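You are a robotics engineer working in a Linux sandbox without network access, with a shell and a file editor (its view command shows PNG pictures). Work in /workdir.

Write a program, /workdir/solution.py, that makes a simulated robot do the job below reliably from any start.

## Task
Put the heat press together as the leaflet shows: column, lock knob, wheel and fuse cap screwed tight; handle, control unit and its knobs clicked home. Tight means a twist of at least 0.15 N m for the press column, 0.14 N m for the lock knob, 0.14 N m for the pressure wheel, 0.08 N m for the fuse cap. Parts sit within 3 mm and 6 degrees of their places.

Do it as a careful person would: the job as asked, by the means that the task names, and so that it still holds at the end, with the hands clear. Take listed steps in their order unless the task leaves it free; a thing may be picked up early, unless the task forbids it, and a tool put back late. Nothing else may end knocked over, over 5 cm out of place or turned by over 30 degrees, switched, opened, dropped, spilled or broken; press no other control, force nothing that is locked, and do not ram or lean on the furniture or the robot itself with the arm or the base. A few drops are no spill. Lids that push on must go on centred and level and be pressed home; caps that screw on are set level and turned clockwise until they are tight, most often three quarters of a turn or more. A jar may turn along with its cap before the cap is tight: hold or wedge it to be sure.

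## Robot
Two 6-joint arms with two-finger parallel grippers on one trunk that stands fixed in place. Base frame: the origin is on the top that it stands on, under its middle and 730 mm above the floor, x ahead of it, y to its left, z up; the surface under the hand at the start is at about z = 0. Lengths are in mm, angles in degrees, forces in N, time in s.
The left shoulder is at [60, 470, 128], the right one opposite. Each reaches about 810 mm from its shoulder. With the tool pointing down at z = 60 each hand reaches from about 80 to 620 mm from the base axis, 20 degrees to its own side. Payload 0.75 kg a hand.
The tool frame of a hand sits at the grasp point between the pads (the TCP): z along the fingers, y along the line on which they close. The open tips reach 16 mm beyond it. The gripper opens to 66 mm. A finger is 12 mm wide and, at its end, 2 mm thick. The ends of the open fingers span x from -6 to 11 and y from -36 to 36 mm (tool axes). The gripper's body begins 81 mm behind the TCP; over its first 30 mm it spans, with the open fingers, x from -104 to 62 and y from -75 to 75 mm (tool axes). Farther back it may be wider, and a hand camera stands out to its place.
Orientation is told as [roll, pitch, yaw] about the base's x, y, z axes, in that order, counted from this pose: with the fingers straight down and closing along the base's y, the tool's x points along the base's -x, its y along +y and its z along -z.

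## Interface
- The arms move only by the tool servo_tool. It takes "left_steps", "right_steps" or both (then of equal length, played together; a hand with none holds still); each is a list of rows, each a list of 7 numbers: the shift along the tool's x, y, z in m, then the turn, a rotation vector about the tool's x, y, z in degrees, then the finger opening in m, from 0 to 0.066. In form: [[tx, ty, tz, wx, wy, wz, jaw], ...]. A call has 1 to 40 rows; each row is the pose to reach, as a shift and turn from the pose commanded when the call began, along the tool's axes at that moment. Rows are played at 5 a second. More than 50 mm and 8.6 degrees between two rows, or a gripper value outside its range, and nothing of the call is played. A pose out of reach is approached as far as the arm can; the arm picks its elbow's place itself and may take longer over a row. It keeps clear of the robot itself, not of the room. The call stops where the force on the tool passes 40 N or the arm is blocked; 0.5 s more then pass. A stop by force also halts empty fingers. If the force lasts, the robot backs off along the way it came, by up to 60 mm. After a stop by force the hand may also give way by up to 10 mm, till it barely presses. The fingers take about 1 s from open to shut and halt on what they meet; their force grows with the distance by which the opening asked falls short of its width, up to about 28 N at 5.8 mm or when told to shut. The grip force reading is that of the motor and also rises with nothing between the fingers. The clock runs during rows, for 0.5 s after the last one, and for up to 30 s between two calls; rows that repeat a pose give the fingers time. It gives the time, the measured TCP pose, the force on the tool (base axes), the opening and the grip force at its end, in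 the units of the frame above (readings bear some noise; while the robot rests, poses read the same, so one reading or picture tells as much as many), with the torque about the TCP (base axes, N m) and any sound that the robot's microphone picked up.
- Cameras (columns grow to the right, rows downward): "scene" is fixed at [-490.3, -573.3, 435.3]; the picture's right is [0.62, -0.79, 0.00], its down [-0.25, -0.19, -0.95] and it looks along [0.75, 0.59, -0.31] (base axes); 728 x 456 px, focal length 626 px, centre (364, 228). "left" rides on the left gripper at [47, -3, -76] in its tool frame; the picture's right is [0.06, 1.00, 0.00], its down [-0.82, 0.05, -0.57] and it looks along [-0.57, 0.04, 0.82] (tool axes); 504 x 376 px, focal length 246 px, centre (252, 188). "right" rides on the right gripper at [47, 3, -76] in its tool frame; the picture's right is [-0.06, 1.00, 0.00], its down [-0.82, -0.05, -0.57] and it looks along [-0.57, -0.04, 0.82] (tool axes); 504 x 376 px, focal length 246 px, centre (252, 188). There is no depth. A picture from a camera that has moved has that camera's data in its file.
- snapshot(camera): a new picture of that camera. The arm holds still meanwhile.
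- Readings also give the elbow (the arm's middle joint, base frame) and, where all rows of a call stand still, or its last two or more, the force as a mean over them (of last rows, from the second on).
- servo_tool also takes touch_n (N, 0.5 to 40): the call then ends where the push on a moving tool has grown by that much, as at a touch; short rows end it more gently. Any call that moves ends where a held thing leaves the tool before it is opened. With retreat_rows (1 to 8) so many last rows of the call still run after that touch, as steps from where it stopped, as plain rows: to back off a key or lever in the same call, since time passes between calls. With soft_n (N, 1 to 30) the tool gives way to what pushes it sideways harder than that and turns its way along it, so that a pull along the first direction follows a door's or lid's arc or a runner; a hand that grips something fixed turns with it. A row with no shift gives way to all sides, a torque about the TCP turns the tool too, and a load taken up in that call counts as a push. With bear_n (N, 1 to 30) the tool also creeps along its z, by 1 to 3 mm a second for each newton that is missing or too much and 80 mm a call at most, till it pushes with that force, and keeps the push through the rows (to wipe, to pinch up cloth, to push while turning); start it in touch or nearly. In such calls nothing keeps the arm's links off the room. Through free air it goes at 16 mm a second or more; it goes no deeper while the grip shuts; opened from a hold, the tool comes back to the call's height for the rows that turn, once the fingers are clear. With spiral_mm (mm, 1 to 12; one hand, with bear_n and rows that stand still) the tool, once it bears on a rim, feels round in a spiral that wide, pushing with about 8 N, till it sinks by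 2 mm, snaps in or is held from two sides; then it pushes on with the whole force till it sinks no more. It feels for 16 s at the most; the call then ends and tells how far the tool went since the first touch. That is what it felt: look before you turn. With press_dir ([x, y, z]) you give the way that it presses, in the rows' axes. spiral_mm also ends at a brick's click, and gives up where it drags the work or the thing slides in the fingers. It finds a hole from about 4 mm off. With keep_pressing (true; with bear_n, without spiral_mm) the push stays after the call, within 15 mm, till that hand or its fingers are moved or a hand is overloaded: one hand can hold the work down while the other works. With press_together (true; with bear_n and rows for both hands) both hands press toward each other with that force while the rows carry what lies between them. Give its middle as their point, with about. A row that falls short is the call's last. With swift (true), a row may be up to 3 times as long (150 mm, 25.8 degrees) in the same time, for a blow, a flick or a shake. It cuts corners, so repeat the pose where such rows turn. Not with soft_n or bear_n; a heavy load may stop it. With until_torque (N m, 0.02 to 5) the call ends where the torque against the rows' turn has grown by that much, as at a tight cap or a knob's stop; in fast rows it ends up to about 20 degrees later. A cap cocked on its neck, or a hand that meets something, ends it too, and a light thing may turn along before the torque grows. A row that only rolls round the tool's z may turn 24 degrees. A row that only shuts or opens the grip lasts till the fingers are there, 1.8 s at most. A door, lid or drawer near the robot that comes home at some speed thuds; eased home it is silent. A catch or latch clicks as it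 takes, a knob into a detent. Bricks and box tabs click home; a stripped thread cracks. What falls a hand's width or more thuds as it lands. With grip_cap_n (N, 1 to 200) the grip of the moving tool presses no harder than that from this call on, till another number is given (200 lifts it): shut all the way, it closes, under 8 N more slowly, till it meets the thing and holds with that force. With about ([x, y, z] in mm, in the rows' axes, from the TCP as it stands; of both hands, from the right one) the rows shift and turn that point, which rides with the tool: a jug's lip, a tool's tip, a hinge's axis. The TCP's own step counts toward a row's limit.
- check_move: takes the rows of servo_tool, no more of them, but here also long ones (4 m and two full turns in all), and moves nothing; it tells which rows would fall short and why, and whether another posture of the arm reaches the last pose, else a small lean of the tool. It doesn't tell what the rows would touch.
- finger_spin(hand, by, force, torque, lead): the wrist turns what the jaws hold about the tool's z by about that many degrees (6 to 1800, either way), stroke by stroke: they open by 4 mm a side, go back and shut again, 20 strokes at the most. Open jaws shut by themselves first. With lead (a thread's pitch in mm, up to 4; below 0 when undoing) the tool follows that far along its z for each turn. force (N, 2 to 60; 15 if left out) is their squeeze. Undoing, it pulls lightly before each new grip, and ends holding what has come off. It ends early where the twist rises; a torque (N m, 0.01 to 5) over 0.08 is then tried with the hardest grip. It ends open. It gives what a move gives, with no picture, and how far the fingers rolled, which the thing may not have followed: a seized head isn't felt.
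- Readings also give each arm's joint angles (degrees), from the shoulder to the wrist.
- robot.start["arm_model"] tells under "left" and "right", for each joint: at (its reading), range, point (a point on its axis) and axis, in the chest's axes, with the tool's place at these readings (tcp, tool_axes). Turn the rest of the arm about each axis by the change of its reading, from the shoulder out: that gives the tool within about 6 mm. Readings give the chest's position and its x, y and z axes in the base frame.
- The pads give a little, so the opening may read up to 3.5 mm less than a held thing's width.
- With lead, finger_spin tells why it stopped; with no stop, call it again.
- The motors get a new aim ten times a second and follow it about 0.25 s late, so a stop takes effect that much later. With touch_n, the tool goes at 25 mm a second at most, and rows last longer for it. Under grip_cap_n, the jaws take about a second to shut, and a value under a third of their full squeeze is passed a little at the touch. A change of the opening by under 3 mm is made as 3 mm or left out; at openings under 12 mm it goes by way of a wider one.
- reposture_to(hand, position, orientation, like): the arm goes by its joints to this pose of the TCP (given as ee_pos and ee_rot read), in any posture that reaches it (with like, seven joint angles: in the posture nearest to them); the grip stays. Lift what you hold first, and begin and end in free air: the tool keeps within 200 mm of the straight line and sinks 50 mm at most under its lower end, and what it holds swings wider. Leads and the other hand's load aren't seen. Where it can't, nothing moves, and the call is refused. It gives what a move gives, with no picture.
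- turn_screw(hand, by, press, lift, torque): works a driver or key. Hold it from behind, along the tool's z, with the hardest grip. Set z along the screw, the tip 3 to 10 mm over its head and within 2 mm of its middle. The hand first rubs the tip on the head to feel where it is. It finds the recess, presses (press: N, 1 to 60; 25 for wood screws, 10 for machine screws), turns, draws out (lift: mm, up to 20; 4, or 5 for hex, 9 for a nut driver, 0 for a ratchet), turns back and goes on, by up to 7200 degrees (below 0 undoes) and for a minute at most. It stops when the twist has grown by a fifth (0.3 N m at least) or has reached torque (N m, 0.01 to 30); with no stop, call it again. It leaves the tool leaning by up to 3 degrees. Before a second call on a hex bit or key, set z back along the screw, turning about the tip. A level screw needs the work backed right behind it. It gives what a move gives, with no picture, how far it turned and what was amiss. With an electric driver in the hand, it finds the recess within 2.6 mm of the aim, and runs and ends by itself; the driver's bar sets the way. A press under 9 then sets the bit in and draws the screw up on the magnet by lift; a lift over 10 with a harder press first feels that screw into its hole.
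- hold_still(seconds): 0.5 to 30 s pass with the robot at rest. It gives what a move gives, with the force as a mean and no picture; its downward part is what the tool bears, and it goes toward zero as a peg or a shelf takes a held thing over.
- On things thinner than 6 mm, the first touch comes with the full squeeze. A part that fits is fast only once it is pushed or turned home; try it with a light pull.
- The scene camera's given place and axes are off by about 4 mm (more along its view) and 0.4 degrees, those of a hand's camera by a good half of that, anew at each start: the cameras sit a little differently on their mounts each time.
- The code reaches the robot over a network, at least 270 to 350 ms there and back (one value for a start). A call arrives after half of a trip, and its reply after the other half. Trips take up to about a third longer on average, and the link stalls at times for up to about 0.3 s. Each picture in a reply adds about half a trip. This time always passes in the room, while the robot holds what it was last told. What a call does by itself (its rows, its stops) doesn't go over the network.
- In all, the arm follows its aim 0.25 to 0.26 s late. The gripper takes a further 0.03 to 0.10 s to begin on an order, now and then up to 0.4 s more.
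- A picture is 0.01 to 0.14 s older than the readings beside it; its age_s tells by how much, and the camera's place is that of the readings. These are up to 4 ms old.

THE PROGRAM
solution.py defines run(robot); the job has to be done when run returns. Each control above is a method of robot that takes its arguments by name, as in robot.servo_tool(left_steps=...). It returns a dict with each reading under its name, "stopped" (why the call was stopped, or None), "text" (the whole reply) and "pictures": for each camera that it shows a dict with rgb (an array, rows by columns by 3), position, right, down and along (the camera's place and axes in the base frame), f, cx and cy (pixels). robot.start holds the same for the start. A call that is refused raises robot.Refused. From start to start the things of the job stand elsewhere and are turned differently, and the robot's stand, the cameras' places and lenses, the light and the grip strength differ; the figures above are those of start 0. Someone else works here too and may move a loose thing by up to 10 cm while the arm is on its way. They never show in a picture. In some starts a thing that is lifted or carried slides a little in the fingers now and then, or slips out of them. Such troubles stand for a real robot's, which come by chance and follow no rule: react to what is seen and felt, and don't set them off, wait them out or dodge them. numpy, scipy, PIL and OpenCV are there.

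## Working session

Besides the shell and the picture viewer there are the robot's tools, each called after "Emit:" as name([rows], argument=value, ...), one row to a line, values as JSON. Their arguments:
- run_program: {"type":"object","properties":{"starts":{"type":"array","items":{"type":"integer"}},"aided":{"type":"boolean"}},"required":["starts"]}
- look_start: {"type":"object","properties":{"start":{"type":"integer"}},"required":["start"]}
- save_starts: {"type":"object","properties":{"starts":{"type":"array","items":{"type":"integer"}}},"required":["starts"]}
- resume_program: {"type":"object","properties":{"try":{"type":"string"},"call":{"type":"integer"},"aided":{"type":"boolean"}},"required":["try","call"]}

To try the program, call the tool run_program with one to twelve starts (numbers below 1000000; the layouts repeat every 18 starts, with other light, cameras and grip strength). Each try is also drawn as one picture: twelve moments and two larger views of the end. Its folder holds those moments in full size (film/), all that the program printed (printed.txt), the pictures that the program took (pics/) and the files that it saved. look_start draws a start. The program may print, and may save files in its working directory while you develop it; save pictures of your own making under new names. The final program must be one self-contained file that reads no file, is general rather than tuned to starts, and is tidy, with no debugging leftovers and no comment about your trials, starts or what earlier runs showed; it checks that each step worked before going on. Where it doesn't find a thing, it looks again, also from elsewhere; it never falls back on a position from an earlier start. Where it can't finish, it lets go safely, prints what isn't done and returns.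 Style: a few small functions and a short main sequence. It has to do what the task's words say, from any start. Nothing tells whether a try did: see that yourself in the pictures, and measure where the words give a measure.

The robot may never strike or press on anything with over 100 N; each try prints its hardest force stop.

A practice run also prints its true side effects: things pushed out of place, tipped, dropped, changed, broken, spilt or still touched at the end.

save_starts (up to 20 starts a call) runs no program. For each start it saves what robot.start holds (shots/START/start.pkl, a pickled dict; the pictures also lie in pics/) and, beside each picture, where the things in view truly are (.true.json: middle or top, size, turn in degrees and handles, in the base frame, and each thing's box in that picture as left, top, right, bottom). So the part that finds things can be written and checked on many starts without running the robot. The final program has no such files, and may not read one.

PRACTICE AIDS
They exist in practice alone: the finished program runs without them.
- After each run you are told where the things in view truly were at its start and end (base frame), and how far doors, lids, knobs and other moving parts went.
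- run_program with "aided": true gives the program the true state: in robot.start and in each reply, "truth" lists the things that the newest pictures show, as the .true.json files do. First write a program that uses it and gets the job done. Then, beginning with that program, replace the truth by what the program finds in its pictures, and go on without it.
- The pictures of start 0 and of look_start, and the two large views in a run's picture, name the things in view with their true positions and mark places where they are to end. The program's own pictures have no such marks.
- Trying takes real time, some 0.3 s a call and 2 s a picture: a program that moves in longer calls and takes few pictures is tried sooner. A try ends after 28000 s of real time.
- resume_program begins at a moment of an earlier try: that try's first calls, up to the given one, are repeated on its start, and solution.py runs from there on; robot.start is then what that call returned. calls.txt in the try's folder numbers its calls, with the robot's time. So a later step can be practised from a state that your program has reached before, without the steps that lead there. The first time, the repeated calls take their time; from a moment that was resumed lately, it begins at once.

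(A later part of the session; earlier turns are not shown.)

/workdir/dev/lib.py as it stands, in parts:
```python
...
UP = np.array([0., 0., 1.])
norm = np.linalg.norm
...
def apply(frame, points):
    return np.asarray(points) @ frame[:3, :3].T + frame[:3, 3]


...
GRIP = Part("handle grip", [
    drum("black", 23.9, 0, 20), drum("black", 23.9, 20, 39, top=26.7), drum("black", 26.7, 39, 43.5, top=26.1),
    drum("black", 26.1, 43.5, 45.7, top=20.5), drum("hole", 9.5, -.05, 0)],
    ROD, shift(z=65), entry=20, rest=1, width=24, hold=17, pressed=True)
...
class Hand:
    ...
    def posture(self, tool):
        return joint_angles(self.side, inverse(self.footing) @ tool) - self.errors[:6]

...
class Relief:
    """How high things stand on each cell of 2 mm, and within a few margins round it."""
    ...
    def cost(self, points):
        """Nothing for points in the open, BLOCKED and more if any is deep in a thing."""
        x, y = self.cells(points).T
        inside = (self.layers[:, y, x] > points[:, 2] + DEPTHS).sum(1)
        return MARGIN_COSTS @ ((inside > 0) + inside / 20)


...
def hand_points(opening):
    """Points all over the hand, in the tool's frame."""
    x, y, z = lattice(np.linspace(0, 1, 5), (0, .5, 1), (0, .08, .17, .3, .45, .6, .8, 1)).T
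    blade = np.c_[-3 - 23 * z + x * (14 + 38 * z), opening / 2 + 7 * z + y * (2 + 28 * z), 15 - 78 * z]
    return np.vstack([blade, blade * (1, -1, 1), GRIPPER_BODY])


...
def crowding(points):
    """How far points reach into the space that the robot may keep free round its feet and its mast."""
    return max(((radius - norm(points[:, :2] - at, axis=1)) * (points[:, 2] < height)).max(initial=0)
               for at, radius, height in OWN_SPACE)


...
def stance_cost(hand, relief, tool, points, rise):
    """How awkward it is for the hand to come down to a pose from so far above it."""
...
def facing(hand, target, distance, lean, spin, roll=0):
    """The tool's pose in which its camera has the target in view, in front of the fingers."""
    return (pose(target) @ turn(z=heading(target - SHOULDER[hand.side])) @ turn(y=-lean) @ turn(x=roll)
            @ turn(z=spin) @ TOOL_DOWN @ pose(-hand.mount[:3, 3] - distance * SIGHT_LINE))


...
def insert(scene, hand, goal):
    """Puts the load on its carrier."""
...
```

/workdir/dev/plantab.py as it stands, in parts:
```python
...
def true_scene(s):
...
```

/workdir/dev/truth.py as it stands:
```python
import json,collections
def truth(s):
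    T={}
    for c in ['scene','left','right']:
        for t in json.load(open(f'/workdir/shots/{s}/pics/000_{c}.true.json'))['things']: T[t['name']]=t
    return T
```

```bash
cd /workdir && cat src/c_parts.py src/f_scene.py src/i_find.py
```

```text
# ---------------------------------------------------------------- the kit

@dataclass(eq=False)
class Part:
    """A part stands on z = 0 of its own frame and is gripped across its y."""
    name: str
    shape: list
    carrier: "Part" = None      # the part that gives it its place
    seat: np.ndarray = None     # that place, in the carrier's frame
    entry: float = 0.           # how far above the seat it meets the carrier
    rest: float = 0.            # how far above the seat it is first let go
    width: float = 0.           # between the fingers
    hold: float = 0.            # height of the grip
    weight: float = 0.          # N
    squeeze: float = 200.       # N that the grip may have
    turns: int = 24             # in how many ways round its z it looks the same
    reversible: bool = False    # whether it is the same end for end
    pitch: float = 0.           # of its thread
    twist: float = 0.           # N m that make it tight
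    pressed: bool = False
    stand: tuple = ()           # the wooden block that it comes in

    def __post_init__(self):
        self.corners = np.vstack([solid.corners for solid in self.shape])
        self.size = np.ptp(self.corners, axis=0)
        self.long = self.size[0] > 60
        self.top = UP * self.corners[:, 2].max()
        edges = np.vstack([solid.edges for solid in self.shape])
        points = np.linspace(edges[:, :3], edges[:, 3:6], 30).reshape(-1, 3)
        self.cloud = points[np.unique(points // 6, axis=0, return_index=True)[1]]
        self.bearers = [self.carrier, *self.carrier.bearers] if self.carrier else []
        self.opening = min(self.width + 10, 66)
        self.spins = [turn(z=360 * k / self.turns) for k in range(self.turns)]
        self.spins += [pose(self.top) @ turn(y=180) @ spin for spin in self.spins if self.reversible]


def dial(colour, x):
    return [drum(colour, 30.9, 46.6, 46.65, (x, 0)), drum("white", 25.1, 46.6, 46.7, (x, 0)),
            drum("metal", 5.9, 46.6, 56.5, (x, 0))]


ARM_OUTLINE = np.array([(75, 14.2), (66, 20), (-66, 20), (-75, 14.2)])
ARROW = np.array([(46.7, 0), (32.4, 8.2), (32.4, -8.2)])
BOSS, POST, SOCKET = (-40, 65), (-40, -45), (78.6, -10)
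ARM_HOLE = np.array([55., 0, 0])        # for the column
COLUMN_SHOULDER = 27.       # how far above its seat the press arm meets the column's full width

BASE = Part("base", [
    box("teal", 239.1, 209.2, 6.5, 12.4), drum("teal", 41.8, 12.4, 44.4, BOSS),
    drum("hole", 14.7, 44.4, 44.45, BOSS), box("teal", 69.2, 39.3, 12.4, 42.5, POST),
    box("metal", 49, 22.4, 42.5, 48.2, POST), *rim("black", 63.2, 117.5, 3, 12.4, 20, SOCKET)],
    turns=1)
COLUMN = Part("press column", [
    drum("metal", 14, 0, 12), drum("metal", 23.7, 12, 114), drum("metal", 23.7, 114, 118, top=8),
    drum("metal", 7.8, 118, 131.2)],
    BASE, shift(*BOSS, 33.4), entry=11, rest=8, width=24, hold=100, weight=2, pitch=2, twist=.15,
    stand=(box("wood", 40.3, 40.3, -2, 11.8),))
TUBE = Part("spacer tube", [drum("black", 34.9, .5, 78.5)],
            COLUMN, shift(z=11.6), entry=119, width=35, hold=62, weight=.7, reversible=True)
PLATEN = Part("lower platen", [
    box("mirror", 119.2, 55.5, .5, 15.85), box("metal", 119.2, 55.5, 15.85, 15.9),
    *rim("metal", 119.2, 55.5, 2.6, 15.9, 18.5),
    *(box("black", .05, 50.3, 15.9, 18.45, (x, 0)) for x in (-56.97, 56.97))],
    BASE, shift(*POST, 40.3), entry=8.5, width=56, hold=12, weight=2, turns=2)
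PAD = Part("silicone pad", [box("red", 112.9, 48.9, .7, 10.8)],
           BASE, shift(*POST, 56), entry=3.5, width=49, hold=12, weight=.5, squeeze=8, turns=2)
HEAD = Part("heater head", [
    box("black", 114, 53.9, .7, 4), box("black", 111.7, 50.2, 4, 29), box("metal", 12, 12, 29, 82),
    drum("metal", 7, 82, 96.7), prism("yellow", ARROW, 29, 29.05), prism("yellow", -ARROW, 29, 29.05)],
    BASE, shift(*POST, 68), entry=8, width=12, hold=66, weight=2, turns=2)
SPRING = Part("coil spring", [drum("gold", 23.9, .7, 23)],
              HEAD, shift(z=30), entry=67, width=24, hold=14, reversible=True)
ARM = Part("press arm", [
    prism("teal", np.vstack([ARM_OUTLINE, -ARM_OUTLINE]), .5, 26), drum("hole", 10.1, 26, 26.05),
    drum("hole", 24.3, 26, 26.05, (55, 0)), box("hole", 12.4, 12.4, 26, 26.05, (-55, 0))],
    BASE, shift(-40, 10, 124) @ turn(z=90), entry=41, width=40, hold=14, weight=2, turns=1)
WHEEL = Part("pressure wheel", [drum("orange", 18, 0, 7), drum("orange", 45.2, 7, 20.8)],
             ARM, shift(-55, 0, 26), entry=15, rest=5, width=46, hold=15, pitch=1.25, twist=.14)
LOCK = Part("lock knob", [drum("black", 18, 0, 7), drum("black", 31.3, 7, 21.2)],
            ARM, shift(55, 0, 26.5), entry=15, rest=7.5, width=32, hold=15, pitch=1.25, twist=.14)
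ROD = Part("handle rod", [drum("metal", 9.8, 0, 84.5)],
           ARM, shift(z=8), entry=18, rest=1, width=10, hold=66, pressed=True, reversible=True,
           stand=(box("wood", 30.2, 30.2, 0, 20.4),))
GRIP = Part("handle grip", [
    drum("black", 23.9, 0, 20), drum("black", 23.9, 20, 39, top=26.7), drum("black", 26.7, 39, 43.5, top=26.1),
    drum("black", 26.1, 43.5, 45.7, top=20.5), drum("hole", 9.5, -.05, 0)],
    ROD, shift(z=65), entry=20, rest=1, width=24, hold=17, pressed=True)
UNIT = Part("control unit", [
    box("white", 110.4, 56.3, .5, 46.6), *dial("red", -36), *dial("blue", 2),
    drum("gold", 13.4, 46.6, 52, (38.1, 0)), drum("hole", 7.8, 52, 52.05, (38.1, 0))],
    BASE, shift(*SOCKET, 13) @ turn(z=90), entry=7.5, rest=1, width=56, hold=32, weight=1.5,
    turns=1, pressed=True)
FUSE = Part("fuse", [drum("metal", 6, 0, 32)],
            UNIT, shift(38.1, 0, 22), entry=30, rest=24.5, width=6, hold=28, pressed=True,
            reversible=True, stand=(box("wood", 24.2, 24.2, 0, 12.4),))
TIME_KNOB = Part("time knob", [drum("blue", 21.5, .6, 15.4)],
                 UNIT, shift(2, 0, 47), entry=10, rest=1, width=22, hold=11, pressed=True)
HEAT_KNOB = Part("heat knob", [drum("red", 21.5, .6, 15.4)],
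                 UNIT, shift(-36, 0, 47), entry=10, rest=1, width=22, hold=11, pressed=True)
CAP = Part("fuse cap", [drum("black", 20.4, .6, 13.4)],
           UNIT, shift(38.1, 0, 47), entry=8, rest=2, width=21, hold=10.5, pitch=1.25, twist=.08)
LEAFLET_ORDER = [COLUMN, TUBE, PLATEN, PAD, HEAD, SPRING, ARM, WHEEL, LOCK, ROD, GRIP, UNIT, FUSE,
                 TIME_KNOB, HEAT_KNOB, CAP]
TRAYS = [Part("tray", [box("pale", 320, 260, 0, 5), *rim("white", 320, 260, 4, 5, 22)], turns=2)
         for _ in range(2)]
PARTS = [BASE, *LEAFLET_ORDER, *TRAYS]

# What the hands keep away from: the wall and the robot's own feet, and the leaflet behind the base.
ROOM = [box("pale", 1200, 100, 0, 900, (300, -675)), drum("black", 110, 0, 700)] + [
    drum("black", diameter, 0, height, at[:2])
    for at in SHOULDER.values() for diameter, height in ((220, 30), (130, 150))]
LEAFLET = [box("pale", 24, 500, 0, 34 * (k + 1), (531 + 24 * k, 0)) for k in range(8)]


# ---------------------------------------------------------------- where things are

SIGHT_SIGMAS = (.25, .25, .4, .2, .2, .15)


class Scene:
    """The parts' poses and the arms' errors, kept together in one Kalman filter."""

    def __init__(self, robot):
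        self.hands = left, right = [Hand(robot, side) for side in SIGN]
        left.other, right.other = right, left
        self.poses, self.fixtures, self.fitted = {}, [(ROOM, np.eye(4))], [BASE]
        self.in_stand, self.fast = {part for part in PARTS if part.stand}, set()
        self.slots = {hand: 18 * k + np.arange(18) for k, hand in enumerate(self.hands)}
        self.slots.update({part: 36 + 6 * k + np.arange(6) for k, part in enumerate(PARTS)})
        self.covariance = np.diag(np.r_[ERROR_SIGMAS, ERROR_SIGMAS, np.zeros(6 * len(PARTS))] ** 2)

    def shape(self, part):
        return part.shape + list(part.stand) * (part in self.in_stand)

    def placed(self, but=None):
        return self.fixtures + [(self.shape(part), frame)
                                for part, frame in self.poses.items() if part is not but]

    def loosen(self, thing, covariance):
        self.covariance[np.ix_(self.slots[thing], self.slots[thing])] += covariance

    def put(self, part, frame, sigmas):
        """Takes a part to be at a pose, whatever was known of it before."""
        self.poses[part] = frame
        self.covariance[self.slots[part]] = self.covariance[:, self.slots[part]] = 0
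        self.loosen(part, spread(sigmas, frame))

    def shake(self, parts, pivot, sigmas):
        """Allows for the parts having slid and turned about the pivot as one."""
        effect = np.zeros((len(self.covariance), 3))
        for part in parts:
            frame = self.poses[part]
            moves = np.vstack([np.eye(6)[:2], np.r_[np.cross(UP, frame[:3, 3] - pivot) * RAD, UP]])
            effect[self.slots[part]] = (moves @ np.kron(np.eye(2), frame[:3, :3])).T * sigmas
        self.covariance += effect @ effect.T

    def disturb(self):
        """After a touch the press may have slid on the table, and its arm swung on the column."""
        self.shake(self.fitted, self.poses[BASE][:3, 3], (1.5, 1.5, .7))
        if ARM in self.fitted:
            swinging = [part for part in (HEAD, SPRING, ARM, WHEEL, ROD, GRIP) if part in self.fitted]
            self.shake(swinging, self.poses[COLUMN][:3, 3], (.2, .2, 3))
            self.shake([HEAD], self.poses[HEAD][:3, 3], (.3, .3, 3))
        elif HEAD in self.fitted:
            self.shake([HEAD], self.poses[HEAD][:3, 3], (1.5, 1.5, 1))

    def seat(self, part):
        """Where a part belongs, going by where the parts that carry it are now."""
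        frame = self.poses[part.carrier] @ part.seat
        place, along = frame[:3, 3], frame[:3, 0]
        if part is ARM:
            column, post = (apply(self.poses[each], each.top - 15 * UP)[:2] for each in (COLUMN, HEAD))
            along = unit(column - post)
            place = np.r_[column - ARM_HOLE[0] * along, place[2]]
        return pose(place) @ turn(z=heading(along))

    def miss(self, part):
        """The twist from a part's seat to where it is."""
        frame = inverse(self.seat(part)) @ self.poses[part]
        spin = turn(z=-heading(frame[:3, 0])) if part.turns > 4 else \
            max(part.spins, key=lambda spin: np.trace(frame @ spin))
        return to_twist(frame @ spin)

    def correct(self, jacobian, doubt, guess, result):
        """Spreads what a fit found over all that is estimated."""
        gain = np.linalg.solve(doubt, jacobian @ self.covariance).T
        step = gain @ to_twist(inverse(guess) @ result.pose)
        left = np.linalg.inv(np.linalg.inv(doubt) + result.information)
        self.covariance -= gain @ (doubt - left) @ gain.T
        self.covariance = (self.covariance + self.covariance.T) / 2
        for hand in self.hands:
            hand.errors = hand.errors + step[self.slots[hand]]
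        for part, frame in self.poses.items():
            self.poses[part] = frame @ from_twist(step[self.slots[part]])

    def sight_fingers(self, view):
        """Fixes the camera's place on the gripper from where the picture shows the fingertips."""
        hand, tool = view.hand, view.tool
        view.hidden[:] = 1
        view.hidden[90:240, 70:-70] = 0
        jacobian = np.zeros((6, len(self.covariance)))
        jacobian[:, self.slots[hand][12:]] = -hand.error_jacobian(view.q, tool)[:, 12:]
        doubt = jacobian @ self.covariance @ jacobian.T + spread((.3, .3, .4, .2, .2, .2))
        result = fit(view, [finger(side, view.opening) for side in (1, -1)], tool, doubt)
        if result.quality > .6:
            self.correct(jacobian, doubt, tool, result)
        view.hidden = view.finger_mask()
        return result.quality > .6

    def sight(self, view, part, learn=True):
        """Looks for a part near where it should be and, if it is there, learns from that."""
        hand, guess = view.hand, self.poses[part]
        jacobian = np.zeros((6, len(self.covariance)))
        jacobian[:, self.slots[part]] = np.eye(6)
        jacobian[:, self.slots[hand]] = -hand.error_jacobian(view.q, guess)
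        eye = (inverse(guess) @ view.camera)[:3, 3]
        depth = np.r_[eye * norm(eye) * .6 / (view.focal * part.size[0]), 0, 0, 0]
        doubt = jacobian @ self.covariance @ jacobian.T + spread(SIGHT_SIGMAS) + np.outer(depth, depth)
        others = self.placed(but=part)
        if hand.load:
            others.append((hand.load.shape, view.tool @ hand.grasp))
        result = fit(view, self.shape(part), guess, doubt, others)
        if result.good and learn:
            self.correct(jacobian, doubt, guess, result)
        if learn: seen(self, view, part, guess, result)  #D
        return result


# ---------------------------------------------------------------- finding the parts

CHART_SIZE = (320, 620)
CHART_TO_TABLE = np.array([[2., 0, -40], [0, 2, -620], [0, 0, 1]])
CHART_CELLS = np.dstack([*np.indices(CHART_SIZE[::-1])[::-1], np.ones(CHART_SIZE[::-1])])
TELLING_COLOURS = ["teal", "black", "red", "blue", "orange", "gold", "wood"]
SEARCH_ORDER = [*TRAYS, ARM, PAD, HEAD, WHEEL, COLUMN, ROD, FUSE, TUBE, UNIT, PLATEN, TIME_KNOB, HEAT_KNOB,
                SPRING, GRIP, LOCK, CAP]       # what is found is no longer mistaken for a later one
ASKEW = (3, 3, 3, 7, 7, 4)      # the deviations of a part that may rest on an edge
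FLOORS = [part.shape[0] for part in (BASE, *TRAYS)]


def colour_share(tints, colour):
    """From 0 to 1, how much rather each tint is this colour than another."""
    if colour not in TELLING_COLOURS:
        return 0 * tints[..., 0]
    light, red, blue = cv2.split(tints)
    likeness = [np.exp(-30 * np.sqrt((light - a) ** 2 + (red - b) ** 2 + (blue - c) ** 2))
                for a, b, c in tint([COLOURS[name] for name in (*TELLING_COLOURS, "pale")])]
    return likeness[TELLING_COLOURS.index(colour)] / sum(likeness)


def unexplained(scene, view):
    """The pixels that show neither the fingers nor a thing that is known."""
    covered, to_camera = view.hidden.copy(), inverse(view.camera)
    for shape, frame in scene.placed():
        for solid in shape:
            corners = apply(to_camera @ frame, solid.corners)
            if corners[:, 2].min() > 20 and solid not in FLOORS:
                cv2.fillConvexPoly(covered, cv2.convexHull(view.pixels(corners).round().astype(np.int32)), 1)
    return 1 - covered


def chart(scene, views, height, colour):
    """What the views agree on in the level plane at a height: a colour, and the run of edges."""
    total, weights = 0, .3
    for view in views:
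        lens = np.vstack([np.c_[view.focal * np.eye(2), view.centre], UP])
        plane = lens @ (inverse(view.camera) @ shift(z=height))[:3, [0, 1, 3]] @ CHART_TO_TABLE
        image, usable = (cv2.warpPerspective(each, np.linalg.inv(plane), CHART_SIZE)
                         for each in (view.image, unexplained(scene, view)))
        depth, tints = (CHART_CELLS @ plane[2]).astype(np.float32), tint(image)
        weight = cv2.erode(usable, np.ones((3, 3))) * (depth > 0) / (1 + np.square(depth / 450) ** 2)
        dx, dy = (cv2.Sobel(tints, -1, *order) / 4 for order in ((1, 0), (0, 1)))
        xx, xy, yy = channel_sum(dx * dx), channel_sum(dx * dy), channel_sum(dy * dy)
        runs = [xx - yy, 2 * xy] / (xx + yy + 6e-4)
        total, weights = total + weight * [colour_share(tints, colour), *runs], weights + weight
    return total / weights


def stencils(outline):
    """The patterns that a thing with this outline leaves in the three layers of a chart."""
    half = int(norm(outline, axis=1).max() / 2) + 5
    inside = np.zeros((8 * half + 4,) * 2, np.float32)
    cv2.fillConvexPoly(inside, cv2.convexHull((2 * outline + 4 * half + 1.5).round().astype(np.int32)), 1)
    inside = cv2.resize(inside, None, fx=.25, fy=.25, interpolation=cv2.INTER_AREA)
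    around = cv2.dilate(inside, cv2.getStructuringElement(cv2.MORPH_ELLIPSE, (7, 7))) - inside
    dy, dx = np.gradient(cv2.GaussianBlur(inside, (0, 0), .8))
    runs = np.array([dx * dx - dy * dy, 2 * dx * dy]) / (dx * dx + dy * dy).sum()
    return inside / inside.sum() - around / around.sum(), *runs


def likely_places(scene, views, shape, attitude, free):
    """Where and how turned a shape in some attitude matches the chart best, with the scores."""
    main = max(shape, key=lambda solid: np.ptp(solid.corners, axis=0).prod())
    _, y, z = apply(attitude, main.corners).T
    layers = chart(scene, views, z[y > y.max() - .01].max() + 2, main.colour)
    corners = apply(attitude, np.vstack([solid.corners for solid in shape if solid.colour == main.colour]))
    radius = norm(corners[:, :2], axis=1).max()
    yaws = np.arange(0, 180, np.clip(220 // radius, 2, 15)) if radius > 1.1 * corners[:, 1].max() else [0]
    scores = np.array([sum(cv2.filter2D(layer, -1, stencil) for layer, stencil in
                           zip(layers, stencils(apply(turn(z=yaw), corners)[:, :2]))) for yaw in yaws])
    best = scores.max(0) * free
    peaks = (best == cv2.dilate(best, np.ones((15, 15)))) & (best > max(.25, .6 * best.max()))
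    for row, column in sorted(zip(*np.nonzero(peaks)), key=lambda cell: -best[cell])[:4]:
        x, y, _ = CHART_TO_TABLE @ (column, row, 1)
        yield best[row, column], shift(x, y) @ turn(z=yaws[scores[:, row, column].argmax()])


def guesses(scene, part, views):
    """Poses at which the views suggest a part, each with its score and its deviations."""
    relief, shape = Relief(scene), part.stand if part in scene.in_stand else part.shape
    free = (relief.under(CHART_CELLS.reshape(-1, 3) @ CHART_TO_TABLE.T) < 26).reshape(CHART_SIZE[::-1])
    loose = part in LEAFLET_ORDER and part not in scene.in_stand
    for attitude in attitudes(part)[:3 if loose else 1]:
        lying = attitude[2, 2] < .5
        for score, place in likely_places(scene, views, shape, attitude, free):
            under, *around = (relief.under(apply(place, k * apply(attitude, part.corners))) for k in (.6, 1.1, 1.3, 1.5))
            floor = np.median([*under[under < 15], 5]) * (part in LEAFLET_ORDER)
            askew = part.turns > 4 and loose and np.ptp(around) > 3
            sigmas = ASKEW if askew else (3, 3, .4, .2, .2, 4)
            ends = part.turns == 1 or (lying and not part.reversible)
            for yaw in range(0, 360, 90 if part is BASE else 180 if ends else 360):
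                yield score * (.7 if lying else 1), shift(z=floor) @ place @ turn(z=yaw) @ attitude, sigmas


def best_views(views, part, frame):
    """The views that show some of a part, the most telling first."""
    def worth(view):
        corners = apply(inverse(view.camera) @ frame, part.corners)
        return view.shows(view.pixels(corners)).mean() ** 2 / corners[:, 2].mean()

    return [view for view in sorted(views, key=worth, reverse=True) if worth(view) > 2e-4]


def locate(scene, part, views):
    """Finds a part in the views, wherever and however it rests. Tells whether it is there."""
    def merit(score, frame, sigmas):
        scene.put(part, frame, sigmas)
        fits = [scene.sight(view, part, learn=False) for view in best_views(views, part, frame)[:3]]
        quality = sum(each.quality * each.count for each in fits) / (sum(each.count for each in fits) + 20)
        judged(part, score, frame, quality)  #D
        stayed = any(norm(apply(frame, part.top / 2) - apply(each, part.top / 2)) < 10 for each in before)
        return quality * score * (quality > .45) * (1.6 if stayed else 1)

    before = [scene.poses.pop(part)] if part in scene.poses else []
    if not views:
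        return False
    options = [(.35, frame, ASKEW if frame[2, 3] > 20 else (2, 2, .5, .5, .5, 2)) for frame in before]
    options += guesses(scene, part, views)
    options = [(merit(*guess), guess) for guess in options]
    scene.poses.pop(part, None)
    best, guess = max(options, key=lambda option: option[0], default=(0, None))
    judged(part)  #D
    if best:
        scene.put(part, *guess[1:])
        for view in best_views(views, part, guess[1])[:3]:
            scene.sight(view, part)
    return best > 0


def look_from(scene, hand, tool):
    hand.jaw = 66
    travel(scene, hand, tool)
    return hand.look()


def survey(scene, swivel=0):
    """Views of the whole work area from high above."""
    postures = [np.array([waist, shoulder, elbow, 0, wrist, swivel]) for waist in (15, 45, 75)
                for shoulder, elbow, wrist in ((-11, 95, 116), (22, 62, 112))]
    return [look_from(scene, hand, hand.frames(q)[-1]) for hand in scene.hands for q in postures]


def close_views(scene, part):
    """Views of a part from nearby, each taken when it is asked for."""
    for hand, tool in viewpoints(scene, apply(scene.poses[part], part.top / 2), 125 + .6 * norm(part.size)):
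        yield look_from(scene, hand, tool)


def inspect(scene, part, *others):
    """Sights a part from two sides, and the others along with it. Tells whether it is there."""
    sightings = 0
    for view in islice(close_views(scene, part), 4):
        for other in others[::-1]:
            scene.sight(view, other)
        sightings += scene.sight(view, part).good
        if sightings == 2:
            break
    return sightings > 0


def calibration_views(scene, hand, target):
    """Views of a target with the wrist in very different postures."""
    views = []
    for lean, roll, spin in ((15, 0, 0), (10, 15, -70), (15, -10, -140), (30, -20, 0), (5, -15, 70), (15, 15, 140)):
        for more in range(0, 50, 5):
            tool = facing(hand, target, 270, lean + more, spin, roll)
            if comfortable(hand.posture(tool)) and tool[2, 3] > 160 and tool[0, 3] < 410:
                views.append(look_from(scene, hand, tool))
                break
    return views


def calibrate(scene, views):
    """Learns the arms' errors and the base's pose from views of it, in two passes."""
    prior = scene.covariance.copy()
    for view in views[::4]:
        scene.sight_fingers(view)
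    if not locate(scene, BASE, views):
        return False
    for share in (.3, 1):
        scene.covariance = prior * share
        scene.put(BASE, scene.poses[BASE], (3, 3, .3, .1, .1, 1))
        for view in views[::4]:
            scene.sight_fingers(view)
        found = [view.hand for view in best_views(views, BASE, scene.poses[BASE]) if scene.sight(view, BASE).good]
    return all(found.count(hand) > 2 for hand in scene.hands)


def find_all(scene):
    """Surveys the table, tunes the arms on the base and finds the trays and the loose parts."""
    for swivel in (0, 60, -60):
        views = survey(scene, swivel)
        scene.poses.pop(BASE, None)
        for _, frame, _ in islice(guesses(scene, BASE, views), 1):
            views += [view for hand in scene.hands[::-1] for view in calibration_views(scene, hand, frame[:3, 3])]
        if calibrate(scene, views):
            break
    else:
        raise Trouble("the base is not to be seen")
    scene.fixtures.append((LEAFLET, shift(y=scene.poses[BASE][1, 3])))
    surveyed(views)  #D
    for part in SEARCH_ORDER:
        locate(scene, part, views[:12])


def find(scene, part):
    """Makes sure from nearby where a part is; if it has gone, surveys the table for it."""
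    for swivel in (0, 70, -70, 140, None):
        if part in scene.poses and locate(scene, part, list(islice(close_views(scene, part), 2))):
            return
        if swivel is not None:
            locate(scene, part, survey(scene, swivel))
    raise Trouble(f"the {part.name} is not to be seen")
```

```bash
cd /workdir && cat dev/e12.py dev/mk.sh dev/off.py /tmp/b.py dev/sum.sh; ls dev
```

```text
RESUME=None
def guarded(f,*a):
    try: f(*a); return True
    except Exception:
        import traceback; P(traceback.format_exc()[-900:])
def run(robot):
    robot,scene=begin(robot,RESUME); t0=_time.time()
    if not RESUME:
        if not guarded(find_all,scene): return
        for h in scene.hands: P(h.errors)
        checkpoint(scene,'found')
    bad=False
    for part in LEAFLET_ORDER:
        if part in scene.fitted or bad and PARTS.index(part)<PARTS.index(UNIT): continue
        if not guarded(persist,scene,install,part):
            P('!!!!! GAVE UP',part.name)
            if PARTS.index(part)>=PARTS.index(UNIT) or not guarded(persist,scene,back_off): break
            bad=True; continue
        if part in (LOCK,CAP) and LOCK in scene.fitted and not guarded(persist,scene,square_head): P('!!!!! GAVE UP squaring')
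        checkpoint(scene,part.name+' real %d cpu %d'%(_time.time()-t0,_time.process_time()))
    else: P('ALL DONE')
    guarded(persist,scene,back_off); import resource; P("RSS",resource.getrusage(0).ru_maxrss//1024)
#!/bin/bash
# usage: dev/mk.sh [dev files...]  -> solution.py = src/* + hooks + files ; always refreshes dev/lib.py (src + hooks)
cd /workdir; cat src/*.py dev/hooks.py > dev/lib.py; cat dev/lib.py "$@" > solution.py; python3 -m py_compile solution.py
import sys; sys.path.insert(0,'/workdir/dev')
import lib,json,glob,re,os
from lib import *
lib.P=print; lib.seen=lambda *a:None; lib.judged=lambda *a:None
def ck(run,name):
    for l in open('/workdir/runs/%s/out.txt'%run):
        if l.startswith('== CHECKPOINT '+name): n=int(l.split()[-1]); return load('/workdir/runs/%s/ck/%d.pkl'%(run,n))[0],n
    return None,None
def snaps(run): return [int(l.split()[0]) for l in open('/workdir/runs/%s/calls.txt'%run) if 'snapshot' in l]
def view_at(run,scene,call,width=66):
    f=sorted(glob.glob('/workdir/runs/%s/pics/*.json'%run),key=lambda f:int(f.split('/')[-1].split('_')[0]))[snaps(run).index(call)+3]; pic=json.load(open(f)); pic['rgb']=cv2.imread(f[:-4]+'png')[...,::-1]
    h=scene.hands['right' in f.split('/')[-1]]; h.width=width
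    return View(h,pic,joint_angles(h.side,picture_pose(pic)@inverse(h.given_mount)))
def calls(run,what): return sorted({int(l.split()[0]) for l in open('/workdir/runs/%s/out.txt'%run) if re.match(r' \d+ '+what,l)})
def runs(*p): return sorted(os.path.basename(d) for a in p for d in glob.glob('/workdir/runs/%s*'%a))
Hand.allows=lambda s,tools,jaw: (ORACLE.append(1),max(crowding(apply(t,hand_points(jaw))) for t in tools)<26)[1]
ORACLE=[]
import sys; sys.path.insert(0,'/workdir/dev')
from off import *
import time
for run,part in (('034_start21',PLATEN),('034_start29',PLATEN),('034_start19',GRIP),('034_start23',TUBE),('034_start18',SPRING),('034_start35',LOCK)):
    S=snaps(run); L=[c for c in calls(run,'locate '+part.name) if c>60] or [ck(run,'heater head')[1]]
    c=L[-1] if run.endswith('21') else L[0]
    sc=load('runs/%s/ck/%d.pkl'%(run,c-1))[0]
    vs,_,tr=load('runs/%s/survey.pkl'%run)
    for v in vs: v.hand=sc.hands[v.hand.side=='right']
    sc.slots[TRAYS[1]]=sc.slots[TRAYS[0]]-6; locate(sc,TRAYS[1],vs)
    if part is not SPRING: locate(sc,part,[view_at(run,sc,k) for k in S[S.index(c)-1:S.index(c)+1]])
    t=time.time(); ORACLE.clear()
    try:
        pl,fin=plan_move(sc,part); r='%s cost %.0f lean %.0f x %.0f %s'%(pl.hand.side,pl.cost,angle_between(pl.grasp[:3,2],-UP),apply(inverse(pl.grasp),PAD_POINT)[0],fin or pstr(pl.goal))
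    except Trouble as e: r=str(e)
    print(run,part.name,pstr(sc.poses[part]),r,'oracle',len(ORACLE),'%.0fs'%(time.time()-t),'views',len(list(viewpoints(sc,apply(sc.poses[part],part.top/2),125+.6*norm(part.size)))))
#!/bin/bash
cd /workdir; date
for d in runs/$1*; do echo "--- $d: $(grep -c CHECKPOINT $d/out.txt) ck, $(grep CHECKPOINT $d/out.txt | tail -1 | cut -c15-)"; grep -E "^(!!|ALL|[A-Za-z<].*(Error|Trouble))|stopped|REFUSED|travel risk|heard: [^s]" $d/out.txt | sed 's/(the readings are.*//; s/the force on the tool passed its limit/force/' | cut -c1-130 | head -${2:-8}; done
G.pkl
aid.py
an.py
an2.py
an3.py
at.sh
basefit.py
bundle.py
det.py
det0.py
dimfit.py
e1.py
e10.py
e11.py
e12.py
e13.py
e14.py
e2.py
e3.py
e4.py
e5.py
e6.py
e7.py
e8.py
e9.py
ed.py
ex.py
fingerfit.py
hooks.py
kin.py
lib.py
lib_old.py
misses.py
mk.sh
models.py
mont.py
off.py
pecks.py
plantab.py
plays.py
plot.py
pnp.pkl
pnp.py
pushes.py
rect.py
seg.sh
show.py
sum.sh
truth.py
vis.py
```

```bash
cd /workdir && cat dev/hooks.py dev/ed.py dev/plantab.py
```

```text
# ======== dev hooks (not part of the final program)
import pickle as _pk, time as _time, os as _os
np.set_printoptions(suppress=True,linewidth=220,precision=2)
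_out=None
def P(*a):
    global _out
    if _out is None: _out=open('out.txt','w')
    print(*a,file=_out,flush=True)
_scene=[]
class Rec:
    def __init__(s,r): s._r=r; s.start=r.start; s.Refused=r.Refused; s.n=0; s.log=[('start',{},r.start)]; s.truth={t['name']:t for t in r.start.get('truth') or []}
    def __getattr__(s,k):
        f=getattr(s._r,k)
        def g(**kw):
            s.n+=1
            if k=='snapshot' and _scene: _os.makedirs('ck',exist_ok=True); save((_scene[0],s.truth,s.n-1),'ck/%d.pkl'%(s.n-1))
            try: d=f(**kw)
            except s.Refused as e: P('   REFUSED',s.n,k,str(e)[:300]); raise
            s.truth.update({t['name']:t for t in d.get('truth') or []})
            x=[l for l in d['text'].split('\n') if not l.startswith(('right_','left_','chest','left joints','right joints','truth','time_s','taken','stops so far'))]
            if x: P('   [%d %s t=%s]'%(s.n,k,d.get('time_s')),' / '.join(x)[:400])
            return d
        return g
    def __reduce__(s): return (dict,())
    def dump(s): _pk.dump(s.log,open('rec.pkl','wb'))
def tpose(robot,name):
    t=robot.truth[name]; return shift(t['centre'][0],t['centre'][1],t['foot_top_z'][0])@turn(z=t['yaw'])
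def tstr(robot,name):
    t=robot.truth.get(name); return t and '%s %s yaw %s tilt %s z %s'%(name,t['centre'],t['yaw'],t['tilt'],t['foot_top_z'])
def overlay(view,items,s=2,crop=(0,0,504,260),others=(),text=''):
    im=view.image*(1-.5*(cv2.morphologyEx(view.hidden,cv2.MORPH_GRADIENT,np.ones((2,2)))[...,None]*np.array([-4,1,1])))
    im=cv2.resize(np.clip(im,0,255).astype(np.uint8),None,fx=s,fy=s,interpolation=cv2.INTER_CUBIC); C=inverse(view.camera)
    for i,(shape,T) in enumerate(items):
        o=visible_outline(view,shape,C@T,[(a,C@b) for a,b in list(others)+items[:i]+items[i+1:]])
        if len(o.points)<2: continue
        g,sc=nearest_edges(view,o,1.5)
        for uv,a,b in zip(o.pixels,g,sc): cv2.circle(im,tuple(np.round(((uv+.5)*s-.5)*8).astype(int).tolist()),6,(0,255,0) if b>.25 and abs(a)<1 else (255,0,255),-1,cv2.LINE_AA,3)
    im=im[int(crop[1]*s):int(crop[3]*s),int(crop[0]*s):int(crop[2]*s)].copy()
    if text: cv2.rectangle(im,(0,0),(7*len(text),13),(0,0,0),-1); cv2.putText(im,text,(1,10),0,.38,(255,255,0))
    return im
def sheet(ims,cols=2,out='view/m.png'):
    ims=list(ims)
    while len(ims)%cols: ims.append(ims[0]*0)
    cv2.imwrite(out,np.vstack([np.hstack(ims[i:i+cols]) for i in range(0,len(ims),cols)])[...,::-1])
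def _vget(s): d=dict(s.__dict__); d['image']=np.clip(d['image']*.85+.5,0,255).astype(np.uint8); return d
def _vset(s,d): s.__dict__.update(d); s.image=d['image'].astype(np.float32)/np.float32(.85)
View.__getstate__=_vget; View.__setstate__=_vset
class _Pk(_pk.Pickler):
    def persistent_id(s,o): return o.__name__ if isinstance(o,type) and globals().get(o.__name__) is o and o.__module__==View.__module__ else None
class _Un(_pk.Unpickler):
    def persistent_load(s,n): return globals()[n]
def save(o,f): _Pk(open(f,'wb')).dump(o)
def load(f): return _Un(open(f,'rb')).load()

_T={'base':'heat press base'}; _shots=[]; _robot=[None]
def truepose(part):
    t=_robot[0].truth.get(_T.get(part.name,part.name))
    if t is None: return None
    if t['tilt']>60: return pose(t['centre'])@turn(y=90)@pose(-part.top/2)
    return shift(t['centre'][0],t['centre'][1],sum(t['foot_top_z'])/2-t['size'][2]/2)@turn(z=t['yaw']+(90 if part in(ARM,UNIT) else 0))
def pstr(T): return '(%.1f %.1f %.1f) yaw %.1f tilt %.1f'%(*T[:3,3],heading(T[:3,0]),angle_between(T[:3,2],UP))
def seen(scene,view,part,guess,result,what='see'):
    r=_robot[0]; t=r.truth.get(_T.get(part.name,part.name)); T=scene.poses.get(part,result.pose)
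    tr=' err %s tilt %s/%.1f'%(np.round(apply(T,(0,0,t['size'][2]/2))-t['centre'],1),t['tilt'],angle_between(T[:3,2],UP)) if t else ''
    P(' %d %s %s q%.2f n%d d%s%s'%(r.n,what,part.name,result.quality,result.count,np.round(to_twist(inverse(guess)@result.pose),1),tr))
    _os.makedirs('o',exist_ok=True)
    cv2.imwrite('o/%04d_%s_%s.jpg'%(r.n,what,part.name.split()[-1]),overlay(view,[(scene.shape(part),result.pose)],1.5,(0,0,504,300),text='%d %s %s %.2f'%(r.n,what,part.name,result.quality))[...,::-1])
def _pid(s,o):
    if isinstance(o,Part): return 'part:'+o.name+'2'*(o is TRAYS[1])
    return o.__name__ if isinstance(o,type) and globals().get(o.__name__) is o and o.__module__==View.__module__ else None
_Pk.persistent_id=_pid
_Un.persistent_load=lambda s,n: TRAYS[1] if n=='part:tray2' else next(p for p in PARTS if p.name==n[5:]) if n.startswith('part:') else globals()[n]
def checkpoint(scene,tag):
    r=_robot[0]; P('== CHECKPOINT',tag,'call',r.n); _os.makedirs('ck',exist_ok=True); save((scene,r.truth,r.n),'ck/%d.pkl'%r.n)
def begin(robot,resume=None):
    robot=_robot[0]=Rec(robot)
    if not resume: _scene[:]=[Scene(robot)]; return robot,_scene[0]
    scene,robot.truth,robot.n=load('/workdir/runs/%s/ck/%d.pkl'%resume)
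    for h in scene.hands: h.robot=robot; h.__dict__.setdefault('trim',np.zeros(6))
    _scene.append(scene); return robot,scene

def played(h,rows):
    with open('plays.txt','a') as f: print(_robot[0].n,SIGN[h.side],PARTS.index(h.load) if h.load else 0,*np.round(np.r_[rows[max(len(rows)-5,0)],rows[-1],h.q,h.force,h.torque],3),file=f)
_ms=[]
def settling(miss,k,tol):
    if k==0: _ms.clear()
    _ms.append('%.1f'%norm(miss))
    if norm(miss)<tol and k>0 or k==7: P('   settle',*_ms)
_tw=[]
def twisting(h,end):
    _tw.append('%.2f/%.1f'%(-h.torque@h.tool[:3,2],abs(h.command[5]-h.q[5])))
    if end: P('   %d twist'%_robot[0].n,*_tw,'w',h.width); _tw.clear()
def tmiss(part):
    a,b=truepose(part),truepose(part.carrier)
    return '' if a is None or b is None else 'TRUE miss %s'%(a-b@part.seat)[:3,3].round(1)
_jd=[]
def judged(part,score=None,frame=None,quality=None):
    if score is not None: return _jd.append((quality*score,score,quality,frame))
    P(' %d locate %s:'%(_robot[0].n,part.name),' | '.join('%.2f s%.2f q%.2f (%.0f %.0f) %s%.0f'%(m,s,q,*apply(T,part.top/2)[:2],'U' if T[2,2]>.5 else 'L',heading(T[:3,0] if T[2,2]>.5 else T[:3,2])) for m,s,q,T in sorted(_jd,key=lambda j:-j[0])[:3])); _jd.clear()
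def surveyed(views): save((views[:12],views[12:],_robot[0].truth),'survey.pkl')
import re
def sub(f,*pairs):
    p='/workdir/'+(f if '/' in f else __import__('glob').glob('src/'+f+'_*.py',root_dir='/workdir')[0]); s=open(p).read()
    for a,b in zip(pairs[::2],pairs[1::2]):
        assert a in s,(f,a); s=s.replace(a,b)
    open(p,'w').write(s)
def fn(f,new):
    """replace a def (top level or method) by name"""
    p='/workdir/'+(f if '/' in f else __import__('glob').glob('src/'+f+'_*.py',root_dir='/workdir')[0]); s=open(p).read()
    new=new.strip('\n'); ind,name=re.match(r'( *)def (\w+)',new).groups()
    m=re.search(r'^%sdef %s\(.*?\n(?=\n*^ {0,%d}\S|\n*\Z)'%(ind,name,len(ind)),s,re.S|re.M); assert m,name
    open(p,'w').write(s[:m.start()]+new+'\n'+s[m.end():])
import sys; sys.path.insert(0,'/workdir/dev')
from lib import *
import lib, pickle, time
from truth import truth
import off; lib.P=lambda *a:None
class Rb: Refused=Exception
def true_scene(s):
    r=Rb(); r.start=pickle.load(open('/workdir/shots/%d/start.pkl'%s,'rb')); r,scene=begin(r); tr=r.truth=truth(s)
    for p in PARTS:
        T=truepose(p)
        if T is not None: scene.put(p,T,(3,3,.3,.2,.2,2))
    for p,n in zip(TRAYS,('platen tray','control tray')):
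        if n in tr: t=tr[n]; scene.put(p,shift(*t['centre'][:2])@turn(z=t['yaw']+90),(3,3,.3,.2,.2,2))
    scene.fixtures.append((LEAFLET,shift(y=scene.poses[BASE][1,3])))
    return scene
if __name__=='__main__':
  print('  ',*['%-8s'%p.name.split()[-1] for p in LEAFLET_ORDER])
  for s in map(int,sys.argv[1:]):
    scene=true_scene(s); t0=time.time(); out=[]; st=[]
    for p in LEAFLET_ORDER:
        goal=scene.poses[p.carrier]@p.seat
        if p in scene.poses:
            try:
                pl,fin=plan_move(scene,p); lean=round(angle_between(pl.grasp[:3,2],-UP))
                out.append('%s%2d%s%-4.0f'%(pl.hand.side[0],lean,':' if fin else '>',pl.cost))
            except Trouble: out.append('  XXX   ')
        else: out.append('   -    ')
        scene.in_stand.discard(p); scene.poses[p]=goal
        if p.twist:
            try: h,g,run=plan_strokes(scene,p); st.append('%d/%d'%(len(run)*7,round(angle_between(g[:3,2],-UP))))
            except Trouble: st.append('XXX')
    print('%2d'%s,*out,*st,'%.0fs'%(time.time()-t0),flush=True)
```

```bash
cd /workdir && cat > /tmp/v.py <<'E'
import sys; sys.path.insert(0,'/workdir/dev')
from plantab import *
for s in (1,3):
    sc=true_scene(s); part=GRIP
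    target=apply(sc.poses[part],part.top/2); d=125+.6*norm(part.size); print(s,target,d)
    relief,points=Relief(sc),hand_points(66); rows=[]
    for hand,lean,spin,roll in product(sc.hands,(-40,-20,0,20,40,55),range(-150,151,30),(0,-20,20)):
        tool=facing(hand,target,d,lean,spin,roll); sunk=apply(tool,points)-15*UP
        c=stance_cost(hand,relief,tool,points,0)
        if c<2000: rows.append((c+relief.cost(sunk)+10*crowding(sunk),hand.side,lean,spin,roll,round(c),round(relief.cost(sunk)),round(crowding(sunk)),hand.posture(tool).round()))
    rows.sort(key=lambda r:r[0])
    for r in rows[:8]+[r for r in rows if r[4]==0][:6]: print(*r)
E
python3 /tmp/v.py; grep -h -i -E "robot's body|itself" runs/0*/out.txt | cut -c1-200 | sort | uniq -c | sort -rn | head -5
```

```text
1 [ 83. -60.  13.] 160.664112774889
32.61509321256983 right 20 -150 20 33 0 0 [ 71.   4. 119.  34.  48. 109.]
34.43234817897662 right 20 -120 20 34 0 0 [ 70.   4. 119.  34.  48.  79.]
42.50855875767495 right 40 -150 20 43 0 0 [ 66.  -1. 138.  72.  34.  62.]
44.17390705606136 right 40 30 20 44 0 0 [  65.   -1.  137.   71.   35. -117.]
51.75824028301488 right 20 0 20 52 0 0 [ 70.   5. 118.  34.  49. -41.]
54.080834300567865 right 20 -90 20 54 0 0 [ 70.   5. 119.  34.  48.  48.]
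56.761419143512875 right 20 90 20 57 0 0 [  71.    5.  118.   34.   49. -130.]
59.978162902290364 right 40 0 20 60 0 0 [ 65.  -1. 137.  71.  35. -87.]
235.04105223705227 right 20 -150 0 40 2 19 [ 87.  -0. 122.  -0.  39. 151.]
241.44170911317667 right 20 -90 0 55 2 18 [ 87.  -0. 122.   0.  39.  90.]
246.71058831645956 right 20 -120 0 52 2 19 [ 87.  -0. 122.  -0.  39. 120.]
260.8485024787143 right 20 -60 0 51 2 21 [ 86.  -0. 122.   0.  39.  59.]
271.11589704871426 right 20 0 0 26 8 24 [ 86.   0. 121.   0.  39.  -1.]
300.1333253500675 right 20 90 0 62 7 23 [ 87.   0. 121.  -0.  39. -90.]
3 [ 61. -74.  13.] 160.664112774889
32.62362055800498 right 20 -150 20 33 0 0 [ 73.   2. 122.  34.  48. 108.]
34.44037132652659 right 20 -120 20 34 0 0 [ 73.   2. 122.  34.  48.  78.]
42.48430775417086 right 40 -150 20 42 0 0 [ 68.  -4. 141.  72.  35.  61.]
44.237387187283055 right 40 30 20 44 0 0 [  67.   -3.  139.   71.   35. -118.]
51.8486684796463 right 20 0 20 52 0 0 [ 72.   3. 121.  34.  49. -43.]
54.08847726119184 right 20 -90 20 54 0 0 [ 72.   2. 122.  35.  48.  47.]
56.84998397109769 right 20 90 20 57 0 0 [  73.    3.  121.   34.   49. -132.]
60.04120097621229 right 40 0 20 60 0 0 [ 67.  -3. 140.  71.  36. -88.]
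152.78572060738054 right 20 -120 0 47 0 11 [ 90.  -3. 125.  -0.  38. 120.]
188.65296866849653 right 20 -150 0 39 2 15 [ 90.  -3. 125.  -0.  38. 151.]
213.85911847621486 right 20 -60 0 49 2 16 [ 89.  -3. 125.   0.  38.  59.]
233.65748085419753 right 20 -30 0 36 2 20 [ 89.  -3. 124.   0.  38.  29.]
259.73926779233733 right 20 150 0 41 2 22 [  90.   -3.  124.   -0.   38. -149.]
273.3469173846976 right 20 -90 0 56 2 22 [ 90.  -3. 125.   0.  38.  90.]
      1    [773 servo_tool t=1557.0] left hand out of reach, approached as far as the arm can: row 11 (row 11: the arm would meet the robot's body; short by 5.0 mm and 2.0 degrees)
      1    [763 servo_tool t=1538.2] left hand out of reach, approached as far as the arm can: row 2 (row 2: the arm would meet the robot's body; short by 3.0 mm and 1.0 degrees)
      1    [433 servo_tool t=921.5] left hand out of reach, approached as far as the arm can: row 7 (row 7: the arm would meet the robot's body; short by 4.0 mm and 1.0 degrees)
      1    [326 servo_tool t=772.4] left hand out of reach, approached as far as the arm can: row 17 (row 17: the arm would meet the robot's body; short by 18.0 mm and 0.0 degrees)
      1    [319 servo_tool t=751.1] left hand out of reach, approached as far as the arm can: row 17 (row 17: the arm would meet the robot's body; short by 20.0 mm and 0.0 degrees)
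```

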